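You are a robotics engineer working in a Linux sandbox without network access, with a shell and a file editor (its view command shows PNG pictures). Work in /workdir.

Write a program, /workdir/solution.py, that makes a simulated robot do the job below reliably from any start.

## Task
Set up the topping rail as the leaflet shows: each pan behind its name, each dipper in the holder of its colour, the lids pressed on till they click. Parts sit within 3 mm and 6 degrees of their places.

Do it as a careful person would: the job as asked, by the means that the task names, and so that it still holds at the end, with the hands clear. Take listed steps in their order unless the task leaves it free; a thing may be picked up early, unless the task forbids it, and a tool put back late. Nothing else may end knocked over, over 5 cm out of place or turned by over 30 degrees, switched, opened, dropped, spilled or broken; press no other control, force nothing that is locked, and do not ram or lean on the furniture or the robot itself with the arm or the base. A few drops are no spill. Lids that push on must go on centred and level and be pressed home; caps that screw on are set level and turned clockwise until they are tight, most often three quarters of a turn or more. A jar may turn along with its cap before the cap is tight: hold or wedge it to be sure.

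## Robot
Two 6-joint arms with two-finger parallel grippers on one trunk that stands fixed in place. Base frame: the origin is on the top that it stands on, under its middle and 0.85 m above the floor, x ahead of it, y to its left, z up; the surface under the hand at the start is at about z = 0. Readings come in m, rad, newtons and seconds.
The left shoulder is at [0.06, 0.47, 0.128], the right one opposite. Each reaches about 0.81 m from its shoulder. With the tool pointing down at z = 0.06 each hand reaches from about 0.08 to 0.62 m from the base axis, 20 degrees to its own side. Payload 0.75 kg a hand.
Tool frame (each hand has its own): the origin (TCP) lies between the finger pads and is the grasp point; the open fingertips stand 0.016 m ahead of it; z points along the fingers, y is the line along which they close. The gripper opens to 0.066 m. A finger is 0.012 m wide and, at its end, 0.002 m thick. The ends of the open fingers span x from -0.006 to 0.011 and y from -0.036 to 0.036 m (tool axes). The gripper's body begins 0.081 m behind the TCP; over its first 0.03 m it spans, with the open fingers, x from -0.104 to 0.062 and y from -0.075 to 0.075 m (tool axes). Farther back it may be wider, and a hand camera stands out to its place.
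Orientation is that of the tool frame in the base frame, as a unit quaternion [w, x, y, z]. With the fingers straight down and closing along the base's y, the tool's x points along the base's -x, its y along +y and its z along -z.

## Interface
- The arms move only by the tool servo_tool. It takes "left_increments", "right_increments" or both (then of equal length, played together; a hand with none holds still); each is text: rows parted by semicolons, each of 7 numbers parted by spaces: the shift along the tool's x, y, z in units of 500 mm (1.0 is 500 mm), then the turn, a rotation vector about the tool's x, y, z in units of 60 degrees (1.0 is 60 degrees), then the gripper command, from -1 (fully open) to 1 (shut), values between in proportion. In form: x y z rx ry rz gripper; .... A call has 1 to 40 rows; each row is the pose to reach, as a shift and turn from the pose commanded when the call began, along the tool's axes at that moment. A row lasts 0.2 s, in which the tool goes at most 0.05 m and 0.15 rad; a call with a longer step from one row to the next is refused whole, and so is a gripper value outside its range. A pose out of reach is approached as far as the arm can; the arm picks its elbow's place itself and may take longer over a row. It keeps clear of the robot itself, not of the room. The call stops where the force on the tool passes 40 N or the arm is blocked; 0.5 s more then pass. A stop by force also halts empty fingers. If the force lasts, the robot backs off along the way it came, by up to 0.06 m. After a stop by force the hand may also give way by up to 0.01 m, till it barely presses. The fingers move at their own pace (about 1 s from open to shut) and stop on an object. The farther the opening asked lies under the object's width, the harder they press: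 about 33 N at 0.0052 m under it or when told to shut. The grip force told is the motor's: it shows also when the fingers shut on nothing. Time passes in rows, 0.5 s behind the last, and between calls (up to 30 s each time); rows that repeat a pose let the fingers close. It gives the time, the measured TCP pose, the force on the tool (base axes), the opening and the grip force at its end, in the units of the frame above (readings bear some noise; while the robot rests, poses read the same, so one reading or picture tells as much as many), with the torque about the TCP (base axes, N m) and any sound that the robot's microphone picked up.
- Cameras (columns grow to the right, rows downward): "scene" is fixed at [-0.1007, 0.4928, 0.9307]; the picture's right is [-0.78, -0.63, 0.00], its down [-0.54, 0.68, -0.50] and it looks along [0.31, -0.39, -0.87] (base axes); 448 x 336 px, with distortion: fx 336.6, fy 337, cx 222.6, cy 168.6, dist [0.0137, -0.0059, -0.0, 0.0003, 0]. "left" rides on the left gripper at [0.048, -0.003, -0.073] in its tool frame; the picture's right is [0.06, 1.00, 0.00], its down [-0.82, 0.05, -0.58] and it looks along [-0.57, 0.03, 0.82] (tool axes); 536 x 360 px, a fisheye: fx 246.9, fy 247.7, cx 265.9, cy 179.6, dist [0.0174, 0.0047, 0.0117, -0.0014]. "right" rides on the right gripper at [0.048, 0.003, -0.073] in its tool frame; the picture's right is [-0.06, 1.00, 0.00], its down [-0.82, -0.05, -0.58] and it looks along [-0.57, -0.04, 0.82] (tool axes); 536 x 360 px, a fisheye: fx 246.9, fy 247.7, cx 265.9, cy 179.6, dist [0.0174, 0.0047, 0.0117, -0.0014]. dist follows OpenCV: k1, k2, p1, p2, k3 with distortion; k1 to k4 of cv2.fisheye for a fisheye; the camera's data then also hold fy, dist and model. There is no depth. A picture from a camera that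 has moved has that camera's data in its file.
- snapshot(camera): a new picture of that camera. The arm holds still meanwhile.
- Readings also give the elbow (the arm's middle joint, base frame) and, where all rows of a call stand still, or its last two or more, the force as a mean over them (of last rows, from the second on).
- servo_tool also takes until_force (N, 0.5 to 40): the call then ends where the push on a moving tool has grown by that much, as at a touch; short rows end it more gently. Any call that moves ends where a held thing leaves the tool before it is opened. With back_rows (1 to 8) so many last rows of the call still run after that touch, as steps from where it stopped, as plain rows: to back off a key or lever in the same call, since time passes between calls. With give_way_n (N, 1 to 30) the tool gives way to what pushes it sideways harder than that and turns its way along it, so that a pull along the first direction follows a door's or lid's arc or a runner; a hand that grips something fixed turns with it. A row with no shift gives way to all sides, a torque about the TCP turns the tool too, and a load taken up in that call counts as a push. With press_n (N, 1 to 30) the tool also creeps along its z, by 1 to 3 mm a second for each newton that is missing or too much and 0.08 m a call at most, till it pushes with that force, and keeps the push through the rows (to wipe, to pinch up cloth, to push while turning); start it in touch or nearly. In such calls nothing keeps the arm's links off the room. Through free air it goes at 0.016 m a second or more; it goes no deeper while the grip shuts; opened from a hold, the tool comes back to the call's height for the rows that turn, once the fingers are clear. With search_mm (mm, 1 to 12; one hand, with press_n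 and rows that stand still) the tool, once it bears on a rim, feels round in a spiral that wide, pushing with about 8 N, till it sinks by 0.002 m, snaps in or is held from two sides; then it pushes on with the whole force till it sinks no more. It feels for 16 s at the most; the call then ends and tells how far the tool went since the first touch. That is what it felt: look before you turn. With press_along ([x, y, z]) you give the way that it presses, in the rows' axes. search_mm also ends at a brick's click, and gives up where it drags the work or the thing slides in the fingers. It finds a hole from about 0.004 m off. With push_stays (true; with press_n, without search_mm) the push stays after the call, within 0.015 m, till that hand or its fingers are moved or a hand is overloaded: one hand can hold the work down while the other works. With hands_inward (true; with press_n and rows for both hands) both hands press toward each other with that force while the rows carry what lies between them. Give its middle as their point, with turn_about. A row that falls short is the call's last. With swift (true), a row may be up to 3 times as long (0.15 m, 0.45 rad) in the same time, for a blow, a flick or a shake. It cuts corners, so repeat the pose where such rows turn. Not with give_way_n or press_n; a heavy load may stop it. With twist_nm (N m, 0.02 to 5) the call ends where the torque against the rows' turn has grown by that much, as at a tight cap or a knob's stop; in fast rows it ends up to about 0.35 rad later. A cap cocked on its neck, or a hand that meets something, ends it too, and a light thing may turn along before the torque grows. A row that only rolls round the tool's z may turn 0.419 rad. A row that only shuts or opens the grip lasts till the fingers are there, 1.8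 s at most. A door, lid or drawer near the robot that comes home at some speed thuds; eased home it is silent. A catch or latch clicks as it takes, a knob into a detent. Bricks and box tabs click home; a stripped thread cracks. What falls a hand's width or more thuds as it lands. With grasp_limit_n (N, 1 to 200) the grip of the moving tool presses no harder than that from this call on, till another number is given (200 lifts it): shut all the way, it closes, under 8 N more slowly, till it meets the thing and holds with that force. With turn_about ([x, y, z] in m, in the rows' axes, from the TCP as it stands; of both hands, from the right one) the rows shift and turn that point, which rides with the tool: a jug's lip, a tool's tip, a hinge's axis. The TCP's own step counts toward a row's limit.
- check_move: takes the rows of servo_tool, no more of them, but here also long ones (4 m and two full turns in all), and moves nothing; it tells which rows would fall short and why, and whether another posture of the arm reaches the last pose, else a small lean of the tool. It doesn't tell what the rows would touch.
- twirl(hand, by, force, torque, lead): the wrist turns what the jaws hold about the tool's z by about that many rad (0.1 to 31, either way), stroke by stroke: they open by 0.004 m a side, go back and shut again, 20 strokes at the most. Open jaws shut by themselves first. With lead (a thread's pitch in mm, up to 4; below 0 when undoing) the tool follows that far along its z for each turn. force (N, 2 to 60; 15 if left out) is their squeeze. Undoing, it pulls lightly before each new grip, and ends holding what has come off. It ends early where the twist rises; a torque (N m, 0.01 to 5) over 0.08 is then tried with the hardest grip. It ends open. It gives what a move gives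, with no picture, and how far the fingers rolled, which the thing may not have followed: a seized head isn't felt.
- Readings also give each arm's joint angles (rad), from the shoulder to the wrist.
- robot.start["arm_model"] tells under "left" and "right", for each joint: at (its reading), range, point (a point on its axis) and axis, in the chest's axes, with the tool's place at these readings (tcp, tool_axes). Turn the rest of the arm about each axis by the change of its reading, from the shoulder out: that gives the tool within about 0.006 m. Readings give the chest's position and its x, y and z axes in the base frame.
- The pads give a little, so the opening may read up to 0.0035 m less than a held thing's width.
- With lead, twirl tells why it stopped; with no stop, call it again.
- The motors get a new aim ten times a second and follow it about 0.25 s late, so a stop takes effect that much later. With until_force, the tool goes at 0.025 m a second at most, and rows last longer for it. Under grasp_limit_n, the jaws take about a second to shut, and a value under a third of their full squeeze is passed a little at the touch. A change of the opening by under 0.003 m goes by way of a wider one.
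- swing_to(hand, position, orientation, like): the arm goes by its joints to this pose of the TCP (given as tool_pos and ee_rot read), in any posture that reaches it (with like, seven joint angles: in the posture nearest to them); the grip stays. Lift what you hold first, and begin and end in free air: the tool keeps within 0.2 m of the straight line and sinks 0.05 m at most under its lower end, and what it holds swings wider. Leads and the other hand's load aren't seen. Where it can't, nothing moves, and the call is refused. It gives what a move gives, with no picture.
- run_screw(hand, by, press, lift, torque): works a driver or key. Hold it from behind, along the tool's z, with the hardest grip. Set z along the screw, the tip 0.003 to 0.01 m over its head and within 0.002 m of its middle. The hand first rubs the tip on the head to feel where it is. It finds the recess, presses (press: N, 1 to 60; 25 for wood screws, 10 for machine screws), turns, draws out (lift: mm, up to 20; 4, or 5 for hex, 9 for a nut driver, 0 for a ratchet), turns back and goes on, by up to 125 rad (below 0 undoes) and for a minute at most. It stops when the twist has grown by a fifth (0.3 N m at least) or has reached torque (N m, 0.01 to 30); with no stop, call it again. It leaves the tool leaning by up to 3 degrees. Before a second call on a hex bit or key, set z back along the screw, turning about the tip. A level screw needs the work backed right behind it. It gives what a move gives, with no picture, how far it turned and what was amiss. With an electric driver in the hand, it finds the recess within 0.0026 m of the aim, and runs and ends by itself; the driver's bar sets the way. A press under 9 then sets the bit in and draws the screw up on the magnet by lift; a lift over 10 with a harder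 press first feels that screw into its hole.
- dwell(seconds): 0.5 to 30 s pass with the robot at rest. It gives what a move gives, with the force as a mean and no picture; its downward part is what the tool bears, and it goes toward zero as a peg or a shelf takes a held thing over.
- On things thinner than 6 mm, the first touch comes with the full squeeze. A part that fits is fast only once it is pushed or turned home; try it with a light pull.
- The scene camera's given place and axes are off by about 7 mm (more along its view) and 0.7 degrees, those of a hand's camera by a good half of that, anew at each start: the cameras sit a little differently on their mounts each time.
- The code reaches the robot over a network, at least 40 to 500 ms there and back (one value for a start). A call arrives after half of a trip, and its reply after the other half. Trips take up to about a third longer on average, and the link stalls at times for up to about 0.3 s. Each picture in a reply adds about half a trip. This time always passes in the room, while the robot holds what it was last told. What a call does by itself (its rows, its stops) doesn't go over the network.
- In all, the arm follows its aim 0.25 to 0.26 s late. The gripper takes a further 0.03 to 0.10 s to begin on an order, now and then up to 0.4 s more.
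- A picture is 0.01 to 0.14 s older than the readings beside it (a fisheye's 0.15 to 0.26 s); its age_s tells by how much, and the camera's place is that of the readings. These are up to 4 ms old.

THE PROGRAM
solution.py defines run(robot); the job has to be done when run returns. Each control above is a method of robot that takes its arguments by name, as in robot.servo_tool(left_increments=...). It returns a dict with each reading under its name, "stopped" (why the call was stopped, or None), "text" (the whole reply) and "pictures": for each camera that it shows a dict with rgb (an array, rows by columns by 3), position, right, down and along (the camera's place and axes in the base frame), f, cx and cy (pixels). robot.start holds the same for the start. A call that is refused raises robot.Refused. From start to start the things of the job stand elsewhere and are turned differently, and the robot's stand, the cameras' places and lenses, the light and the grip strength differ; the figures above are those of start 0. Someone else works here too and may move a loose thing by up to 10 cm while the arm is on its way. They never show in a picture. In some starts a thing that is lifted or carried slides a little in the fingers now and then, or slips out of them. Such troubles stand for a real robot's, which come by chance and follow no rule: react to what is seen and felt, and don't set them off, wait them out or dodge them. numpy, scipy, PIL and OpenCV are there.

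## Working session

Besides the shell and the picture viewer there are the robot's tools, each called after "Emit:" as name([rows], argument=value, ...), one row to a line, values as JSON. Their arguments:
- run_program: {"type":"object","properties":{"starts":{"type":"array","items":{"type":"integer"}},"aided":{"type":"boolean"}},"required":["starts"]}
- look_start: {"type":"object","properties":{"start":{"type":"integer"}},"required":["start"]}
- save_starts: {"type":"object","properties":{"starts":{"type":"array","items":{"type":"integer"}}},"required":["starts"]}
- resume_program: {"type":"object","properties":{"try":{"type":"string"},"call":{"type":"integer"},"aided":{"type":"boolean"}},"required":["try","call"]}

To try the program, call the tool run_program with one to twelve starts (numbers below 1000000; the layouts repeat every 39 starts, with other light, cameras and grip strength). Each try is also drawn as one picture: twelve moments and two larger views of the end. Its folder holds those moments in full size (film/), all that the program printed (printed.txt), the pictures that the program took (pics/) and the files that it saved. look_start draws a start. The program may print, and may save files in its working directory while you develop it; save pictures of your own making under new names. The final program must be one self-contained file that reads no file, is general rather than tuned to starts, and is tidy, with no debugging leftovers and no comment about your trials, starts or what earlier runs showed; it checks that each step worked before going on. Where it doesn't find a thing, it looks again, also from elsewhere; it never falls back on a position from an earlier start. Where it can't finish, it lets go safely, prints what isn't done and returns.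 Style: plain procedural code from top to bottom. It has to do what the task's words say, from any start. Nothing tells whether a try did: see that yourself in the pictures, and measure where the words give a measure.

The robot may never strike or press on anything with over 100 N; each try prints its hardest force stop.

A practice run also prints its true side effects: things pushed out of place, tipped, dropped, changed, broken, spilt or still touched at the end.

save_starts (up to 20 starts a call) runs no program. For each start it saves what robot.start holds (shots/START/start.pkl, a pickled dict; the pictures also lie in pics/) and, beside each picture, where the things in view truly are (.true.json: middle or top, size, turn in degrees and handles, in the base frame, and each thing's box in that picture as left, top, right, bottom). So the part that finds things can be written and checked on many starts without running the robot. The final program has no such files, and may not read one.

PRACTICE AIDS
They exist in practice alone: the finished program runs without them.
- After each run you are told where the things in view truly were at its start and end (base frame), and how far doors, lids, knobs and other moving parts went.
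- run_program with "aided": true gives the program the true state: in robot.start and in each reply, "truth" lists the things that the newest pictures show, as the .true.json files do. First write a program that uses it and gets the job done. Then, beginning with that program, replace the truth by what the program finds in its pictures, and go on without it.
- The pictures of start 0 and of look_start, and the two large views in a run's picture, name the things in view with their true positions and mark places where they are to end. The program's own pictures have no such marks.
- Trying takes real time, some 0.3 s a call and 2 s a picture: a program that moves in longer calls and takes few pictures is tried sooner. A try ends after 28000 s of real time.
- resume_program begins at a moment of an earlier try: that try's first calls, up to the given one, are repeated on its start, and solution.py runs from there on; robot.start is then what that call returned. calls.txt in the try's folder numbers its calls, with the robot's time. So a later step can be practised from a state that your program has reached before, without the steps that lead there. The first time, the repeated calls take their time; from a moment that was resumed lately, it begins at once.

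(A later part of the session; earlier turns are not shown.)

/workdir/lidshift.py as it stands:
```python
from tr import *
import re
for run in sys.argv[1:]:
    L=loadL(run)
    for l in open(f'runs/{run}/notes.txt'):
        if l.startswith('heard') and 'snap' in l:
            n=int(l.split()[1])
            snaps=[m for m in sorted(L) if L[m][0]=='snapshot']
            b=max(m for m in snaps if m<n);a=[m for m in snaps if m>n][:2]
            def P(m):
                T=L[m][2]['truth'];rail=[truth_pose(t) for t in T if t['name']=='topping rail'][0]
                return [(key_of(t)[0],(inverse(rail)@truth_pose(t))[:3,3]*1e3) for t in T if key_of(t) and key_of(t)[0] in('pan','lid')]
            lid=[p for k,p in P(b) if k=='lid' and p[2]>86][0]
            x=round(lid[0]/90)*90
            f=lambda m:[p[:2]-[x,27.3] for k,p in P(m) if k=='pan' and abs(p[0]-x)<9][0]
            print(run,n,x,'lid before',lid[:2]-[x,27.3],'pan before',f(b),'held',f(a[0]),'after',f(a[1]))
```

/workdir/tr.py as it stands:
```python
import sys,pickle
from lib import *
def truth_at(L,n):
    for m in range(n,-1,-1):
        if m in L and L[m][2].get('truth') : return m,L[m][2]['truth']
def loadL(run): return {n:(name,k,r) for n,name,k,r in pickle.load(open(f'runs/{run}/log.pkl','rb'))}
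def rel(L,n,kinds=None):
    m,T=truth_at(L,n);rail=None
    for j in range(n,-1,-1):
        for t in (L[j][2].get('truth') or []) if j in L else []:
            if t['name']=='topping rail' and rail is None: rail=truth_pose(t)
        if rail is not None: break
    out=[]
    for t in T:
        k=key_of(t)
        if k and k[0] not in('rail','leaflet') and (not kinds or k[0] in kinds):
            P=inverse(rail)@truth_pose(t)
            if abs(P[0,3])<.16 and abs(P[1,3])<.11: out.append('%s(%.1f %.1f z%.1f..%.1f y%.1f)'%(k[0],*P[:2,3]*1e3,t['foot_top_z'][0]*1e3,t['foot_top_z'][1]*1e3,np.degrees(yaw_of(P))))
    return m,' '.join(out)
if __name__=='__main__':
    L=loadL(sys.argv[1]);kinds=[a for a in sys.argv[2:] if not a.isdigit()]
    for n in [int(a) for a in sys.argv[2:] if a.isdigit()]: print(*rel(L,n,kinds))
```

View /workdir/runs/020_start80/film.png

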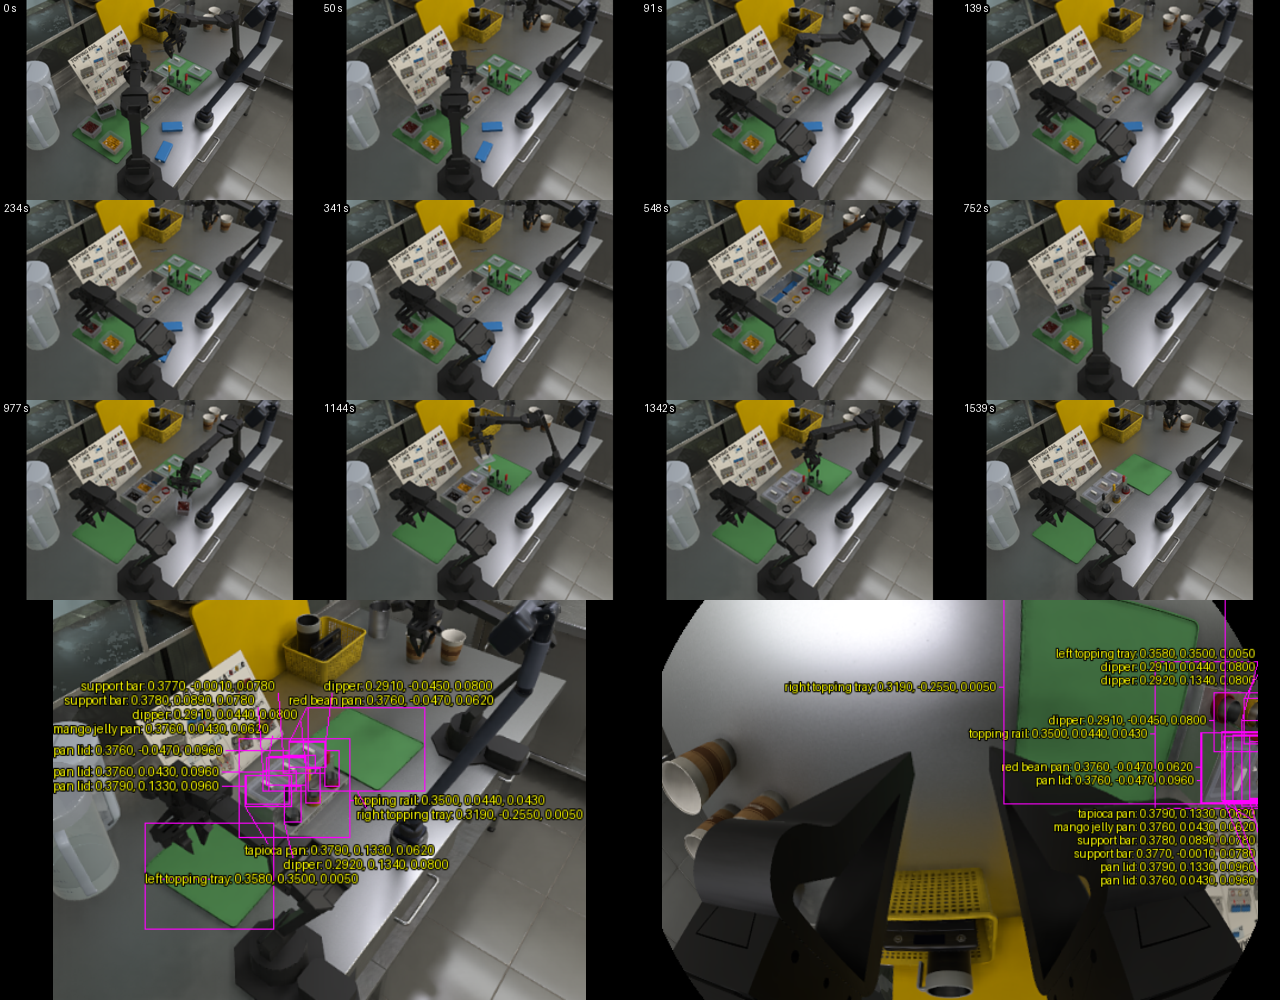

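```bash
cd /workdir; grep -E "RESULT lid" runs/020_start80/notes.txt | cut -c1-120;  grep -E "RESULT lid" runs/020_start108/notes.txt | tail -3| cut -c1-120; python3 lidshift.py 020_start{80,108,46}; echo; awk '/MOVE lid right call 372/{f=1} /MOVE dipper right call 549/{f=0} f' runs/020_start79/notes.txt | grep -E "^(MOVE|line up|press|heard|RESULT|SLID|RETRY|  high|  down|hold|shut)" | cut -c1-130
```

```text
RESULT lid 496 4 0.88 [ 1.4 -1.2  0.1  1.1  1.4  2.5] 0.88 [ 1.3 -1.2 -0.1 14.4  8.6 -0.4]
RESULT lid 529 4 0.86 [ 1.4 -1.1  0.1  0.5 -1.8  2.8] 0.87 [  1.6  -1.1   0.3   3.2 -12.7   2.6]
RESULT lid 529 4 0.89 [ 0.7 -1.2  0.   1.8  2.4  6. ] 0.90 [ 0.6 -1.1 -0.1 14.6 11.   4.9]
RESULT lid 583 4 0.70 [ 3.7 -1.2  0.1 -0.2 -0.1 12.2] 0.74 [ 4.3 -1.1 -1.  43.4 42.1 10.2]
RESULT lid 583 4 0.81 [ 1.1 -1.4  0.3  0.4 -1.5  2.1] 0.81 [  1.   -1.5   1.    2.4 -13.5   1. ]
RESULT lid 583 4 0.84 [ 1.4  0.8 -0.2  1.   2.3 -6. ] 0.84 [ 1.3  0.9 -0.5 11.9 11.6 -8.1]
RESULT lid 501 4 0.76 [ 2.1 -1.1  0.1 -0.2  1.3 34.3] 0.77 [ 0.9 -0.8  0.8  5.6 35.6 16. ]
RESULT lid 501 4 0.80 [ 1.3 -1.4  0.5  1.2 -3.7 -4.6] 0.83 [  1.4  -1.3   0.9   4.  -27.   -1.2]
RESULT lid 501 4 0.82 [-0.2  1.5  0.1  0.9  1.  -8.3] 0.83 [-0.2  1.5  0.2  9.8  4.9 -8.8]
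020_start80 481 90 lid before [ 0.  -0.3] pan before [ 0.  -0.3] held [ 2.  -1.3] after [ 1.  -1.3]
020_start80 516 0 lid before [ 0.  -1.3] pan before [ 0.  -0.3] held [ 1.  -1.3] after [ 1.  -1.3]
020_start80 572 -90 lid before [1.  2.7] pan before [0.  0.7] held [1.  1.7] after [1.  1.7]
020_start108 395 90 lid before [ 1.55 -0.05] pan before [ 0.55 -0.  ] held [ 2.5  -1.11] after [ 1.5  -1.05]
020_start108 433 0 lid before [ 1.41 -0.34] pan before [ 1.41 -0.34] held [ 2.36 -1.39] after [ 2.36 -1.39]
020_start108 489 -90 lid before [0.38 1.43] pan before [0.38 1.43] held [0.38 1.43] after [0.38 1.43]
020_start46 397 0 lid before [0.51 1.7 ] pan before [1.51 1.68] held [1.51 1.68] after [1.51 1.68]
020_start46 438 90 lid before [1.51 1.11] pan before [1.49 0.11] held [1.49 0.11] after [1.49 0.11]
020_start46 475 -90 lid before [-0.53  0.28] pan before [-0.53  0.28] held [1.47 0.25] after [1.47 0.25]

MOVE lid right call 372 [ 425.4 -426.7    7.2] to [ 0.  27.3 82. ] tool [ 5.8  0.  28.4] [-0.2  0.  -1. ] bank 0
  down [ 0.4 -0.1  1.1 -1.9 -6.9  2.6]
shut 0.0388 32.7
hold lid 384 0.82 [ 0.   0.2 -0.4 -1.4 -2.   0.4]
hold lid 387 0.71 [-0.1 -0.2  0.1  2.   1.   0.5]
line up 0 [  2.   -0.7 -39.3  -4.6   4.2  -0.2]
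hold lid 391 0.65 [ 0.  -0.  -0.2  0.3  0.2 -0.3]
line up 1 [-0.6 -0.1 -0.1 -1.4  0.5  0.6]
press [-1.6  0.5 -5.2 -6.3 14.7  5.8] [4.3, 9.8, 10.9] 
press [ -1.5  -0.2  -3.6 -10.   14.8   3.1] [0.8, 3.0, 10.0] 
press [ -1.3  -0.4  -3.  -11.7  16.9   0.8] [3.4, 7.2, 13.5] 
press [ -1.2  -0.8  -2.6 -19.3  21.1  -2.5] [1.6, 5.2, 15.5] 
press [ -1.1  -1.   -2.7 -23.2  21.2  -3. ] [-0.4, 3.0, 20.5] 
press [ -2.2  -1.8  -2.5 -28.8  25.6  -5.8] [-1.1, 1.5, 23.7] 
RETRY lid 400
hold lid 403 0.71 [ 0.6  0.5 -0.1 -4.1 11.4  3.1]
line up 0 [  0.5   0.7 -42.7  -5.7  16.    4.3]
hold lid 407 0.64 [-0.1  0.1 -0.2 -0.8  0.2  1.1]
line up 1 [ 0.4 -0.2 -0.1  1.1  5.8 -1.6]
press [-0.2  0.2 -3.7 -5.4  6.6 -2.4] [-2.3, -0.5, 3.8] 
press [-0.6 -0.  -1.7 -5.3  8.6 -2.6] [-0.6, -1.1, 6.5] 
heard 410 snap
press [ -0.7  -0.5   0.5 -11.7   8.8   0.3] [0.4, 3.3, 10.1] snap
RESULT lid 423 4 0.81 [ 1.1  0.9  0.3  0.3 -0.3 -3.1] 0.81 [ 1.   1.   0.6  4.1 -2.  -1.9]
RESULT lid 423 4 0.88 [-0.   1.2 -0.3 -0.2  3.7  5.3] 0.89 [-0.2  1.1 -0.6 -2.6 21.5  4.6]
MOVE lid right call 424 [ 435.6 -302.9    7.5] to [-90.   27.3  82. ] tool [-8.8  0.  28. ] [ 0.4 -0.  -0.9] bank 0
  down [-0.1  0.6 -1.5 -8.3 -0.5  5.9]
shut 0.0388 32.8
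hold lid 436 0.83 [ 0.3 -0.1 -0.2  2.2  6.3 -3.6]
hold lid 440 0.78 [ 0.1  0.1 -0.1 -0.9  3.5 -0.8]
line up 0 [ -0.6   1.6 -39.7   2.7   6.6   6. ]
hold lid 445 0.60 [-0.2 -0.   0.4 -0.  -2.   1. ]
SLID lid 445 0.73 [ -1.4   0.6   2.2 -19.  -28.6  -5.8]
line up 1 [ -0.3  -0.3   1.6  19.8 -29.4  -3. ]
hold lid 448 0.69 [-0.2 -0.1  0.1  0.8 -2.6  1.5]
SLID lid 448 0.80 [ -0.8  -0.4   0.6  15.1 -15.9  28.3]
line up 2 [  0.9   1.5  -0.4 -24.9 -15.4  20.8]
hold lid 452 0.78 [ 0.2  0.   0.3 -0.3  2.  -0.2]
line up 3 [ 0.4 -0.1  1.3 -0.1 -0.7  3.2]
press [ 1.2 -0.6 -2.2 -9.3  1.8  8.1] [0.4, 3.2, 3.5] 
heard 454 snap
press [ 1.2 -0.4 -0.7 -4.   8.   3. ] [1.5, 5.3, 7.3] snap
RESULT lid 468 4 0.78 [ 1.1  1.1  0.4 -1.3 -0.3 -0.6] 0.80 [  0.7   1.5   2.   10.1 -19.1   9.2]
RESULT lid 468 4 0.84 [-1.3 -0.2  0.2 -0.6  3.8 11.2] 0.85 [-1.5 -0.2  0.4 -4.3 24.7 12.9]
RESULT lid 468 4 0.81 [-0.   1.4  0.2 -0.5  1.8  5. ] 0.82 [-0.2  1.4  0.3 -3.5 14.5  4.2]
MOVE dipper right call 469 [ 211.1 -259.3    6.8] to [ 90.  -60.2  22. ] tool [  0.   21.1 109. ] [-0.  -0.3 -0.9] bank 0
  down [-1.2  0.6 -0.5 -3.2  2.   1. ]
shut 0.015 33.0
hold dipper 480 0.70 [ 0.4  0.3  0.1 -2.2  3.6 -0.2]
hold dipper 483 0.69 [ -1.2   0.1   0.1  -0.7 -13.6  -0. ]
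line up 0 [  0.2 -13.  -16.   20.4   7.9  -8.6]
hold dipper 487 0.64 [ 0.3 -0.1  0.1  0.5  1.   0. ]
SLID dipper 487 0.75 [  2.   -0.1  -5.2   1.1 -13.   -0.1]
line up 1 [-0.4 -1.7 -6.2 10.6 -0.6 -5.1]
hold dipper 491 0.61 [-0.1  0.  -0.  -0.4 -0.3 -0. ]
SLID dipper 491 0.76 [ -3.4  -0.3  -2.7   2.4 -52.1   1.2]
line up 2 [ 0.  -1.9 -2.7 47.3 -1.8  3.9]
hold dipper 493 0.74 [ 0.1  0.  -0.  -0.1  0.2 -0. ]
line up 3 [ 0.3 -0.6  0.6 -0.5  0.3  3.8]
  down [ -0.9  -3.9 -13.4 -32.2   4.5   2.3] [2.7, 5.3, 15.9]
hold dipper 495 0.44 [-1.3  0.1 -0.2 -0.8 -8.8 -0.1]
SLID dipper 495 0.73 [ -9.4   0.1   1.9  -1.  -59.6   1.8]
  high 9.170768382124535
RETRY dipper 495
hold dipper 498 0.70 [ 0.7  0.3  0.3 -2.   5.1 -0.4]
line up 0 [ -2.  -11.1 -19.5  -5.5  12.3   4.3]
hold dipper 502 0.71 [ 0.4  0.   0.1 -0.   2.   0. ]
line up 1 [-0.5  0.1  0.5  4.7  3.5 -1.1]
  down [ -1.6  -2.4  -9.  -15.2   6.    0.1] [0.6, -1.0, 10.3]
hold dipper 504 0.60 [-0.1 -0.2 -0.   1.5 -0.2  0.5]
  high 9.792057513631693
RETRY dipper 504
hold dipper 507 0.36 [ 0.5  0.1  0.1 -0.6  3.7 -0. ]
SLID dipper 507 0.74 [ -5.2  -0.2   0.8   1.8 -34.8   1.7]
line up 0 [ -0.8 -10.3 -14.8  34.6   3.4  -3. ]
hold dipper 513 0.74 [ 0.   0.   0.  -0.1  0.2 -0. ]
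line up 1 [ 0.4  0.4  1.2  2.1 -1.2 -0.7]
  down [ -0.5  -1.3  -5.7 -13.4   3.5  -1.6] [2.3, 3.0, 10.9]
hold dipper 515 0.68 [-0.5 -0.2 -0.1  1.2 -4.8  0.3]
  high 6.188630497361364
RETRY dipper 515
hold dipper 518 0.71 [ -1.4  -0.   -0.3   0.2 -11.1  -0. ]
line up 0 [ -0.5 -10.6 -18.6   8.6   9.2  -2.9]
hold dipper 522 0.70 [-0.1 -0.  -0.   0.  -1.  -0. ]
line up 1 [-0.4  0.2  0.2 -1.2 -0.8  1.2]
  down [ -0.9  -1.5  -6.  -13.6  -0.3   2. ] [0.5, 0.2, 10.6]
hold dipper 524 0.69 [-0.5 -0.2 -0.1  1.7 -6.1  0.4]
  high 6.355867055717699
RETRY dipper 524
hold dipper 527 0.67 [ -2.2  -0.   -0.7   0.3 -15.5  -0.1]
line up 0 [ -0.7 -10.4 -18.7  18.3   8.4  -2.4]
hold dipper 533 0.58 [-0.1 -0.  -0.   0.2 -1.6  0. ]
line up 1 [-1.3  0.8 -0.6  0.4 -1.3  0.1]
hold dipper 535 0.70 [-0.2 -0.  -0.1  0.  -1.9 -0. ]
line up 2 [ 0.8  0.2  0.5  2.6  2.8 -2.2]
  down [ -0.8  -1.3  -5.5 -10.4   2.5   5.1] [2.0, 3.1, 10.3]
hold dipper 537 0.63 [ -1.3   0.1  -0.5  -0.6 -13.5  -0.2]
  high 5.608121840759484
RESULT dipper 548 4 0.76 [-0.2 -1.3  0.1  1.   0.  19.5] 0.77 [-0.1 -0.4  0.9  9.4  0.7 29.6]
```

```bash
cd /workdir; export OMP_NUM_THREADS=1 OPENBLAS_NUM_THREADS=1; python3 tr.py 020_start79 dipper 483 487 491 493 495 502 504 513 515 522 524 535 537 541; python3 show.py 020_start79 2 483 487 491 495 515 537; cat runs/0{19,20}_*/notes.txt | grep "RESULT lid" | awk '$5>0.79' | sed 's/[][]/ /g' | awk '{printf "%s ", $6}' | tr ' ' '\n' | sort -n | tr '\n' ' '; echo; cat runs/0{19,20}_*/notes.txt | grep "RESULT lid" | awk '$5>0.79' | sed 's/[][]/ /g' | awk '{printf "%s ", $7}' | tr ' ' '\n' | sort -n | tr '\n' ' '
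```

```text
483 dipper(91.7 -70.3 z51.0..168.0 y1.0)
487 dipper(90.1 -59.4 z37.0..152.0 y0.0)
491 dipper(91.1 -58.3 z26.0..142.0 y0.0)
493 dipper(91.1 -59.3 z23.0..140.0 y0.0)
495 dipper(90.2 -61.4 z22.0..137.0 y0.0)
502 dipper(90.1 -59.4 z28.0..144.0 y0.0)
504 dipper(89.2 -61.4 z22.0..137.0 y0.0)
513 dipper(92.1 -59.3 z30.0..146.0 y0.0)
515 dipper(91.2 -60.3 z22.0..137.0 y1.0)
522 dipper(90.2 -59.4 z32.0..147.0 y1.0)
524 dipper(90.2 -60.4 z22.0..137.0 y1.0)
535 dipper(91.2 -59.3 z32.0..147.0 y1.0)
537 dipper(90.2 -60.4 z22.0..137.0 y1.0)
541 dipper(90.2 -60.4 z22.0..137.0 y1.0)
-1.9 -1.3 -1.3 -1.1 -1.1 -0.8 -0.8 -0.8 -0.7 -0.7 -0.7 -0.7 -0.6 -0.6 -0.6 -0.5 -0.5 -0.5 -0.4 -0.4 -0.2 -0.2 -0.1 -0. -0. -0. -0. 0.2 0.2 0.4 0.5 0.6 0.7 0.7 0.8 0.8 0.9 1. 1. 1. 1. 1.1 1.1 1.1 1.1 1.2 1.2 1.2 1.2 1.2 1.2 1.2 1.2 1.2 1.3 1.3 1.3 1.3 1.3 1.3 1.3 1.4 1.4 1.4 1.4 1.4 1.4 1.6 1.8 
-1.4 -1.4 -1.3 -1.2 -1.2 -1.2 -1.2 -1.1 -1. -1. -0.9 -0.9 -0.8 -0.6 -0.6 -0.6 -0.6 -0.5 -0.4 -0.4 -0.3 -0.3 -0.3 -0.3 -0.2 0. 0. 0.1 0.1 0.1 0.1 0.2 0.2 0.2 0.2 0.3 0.3 0.4 0.4 0.5 0.5 0.6 0.6 0.6 0.7 0.8 0.8 0.8 0.8 0.9 0.9 0.9 0.9 1. 1.2 1.2 1.2 1.3 1.3 1.3 1.3 1.4 1.4 1.4 1.5 1.6 1.6 1.7 1.8 
```

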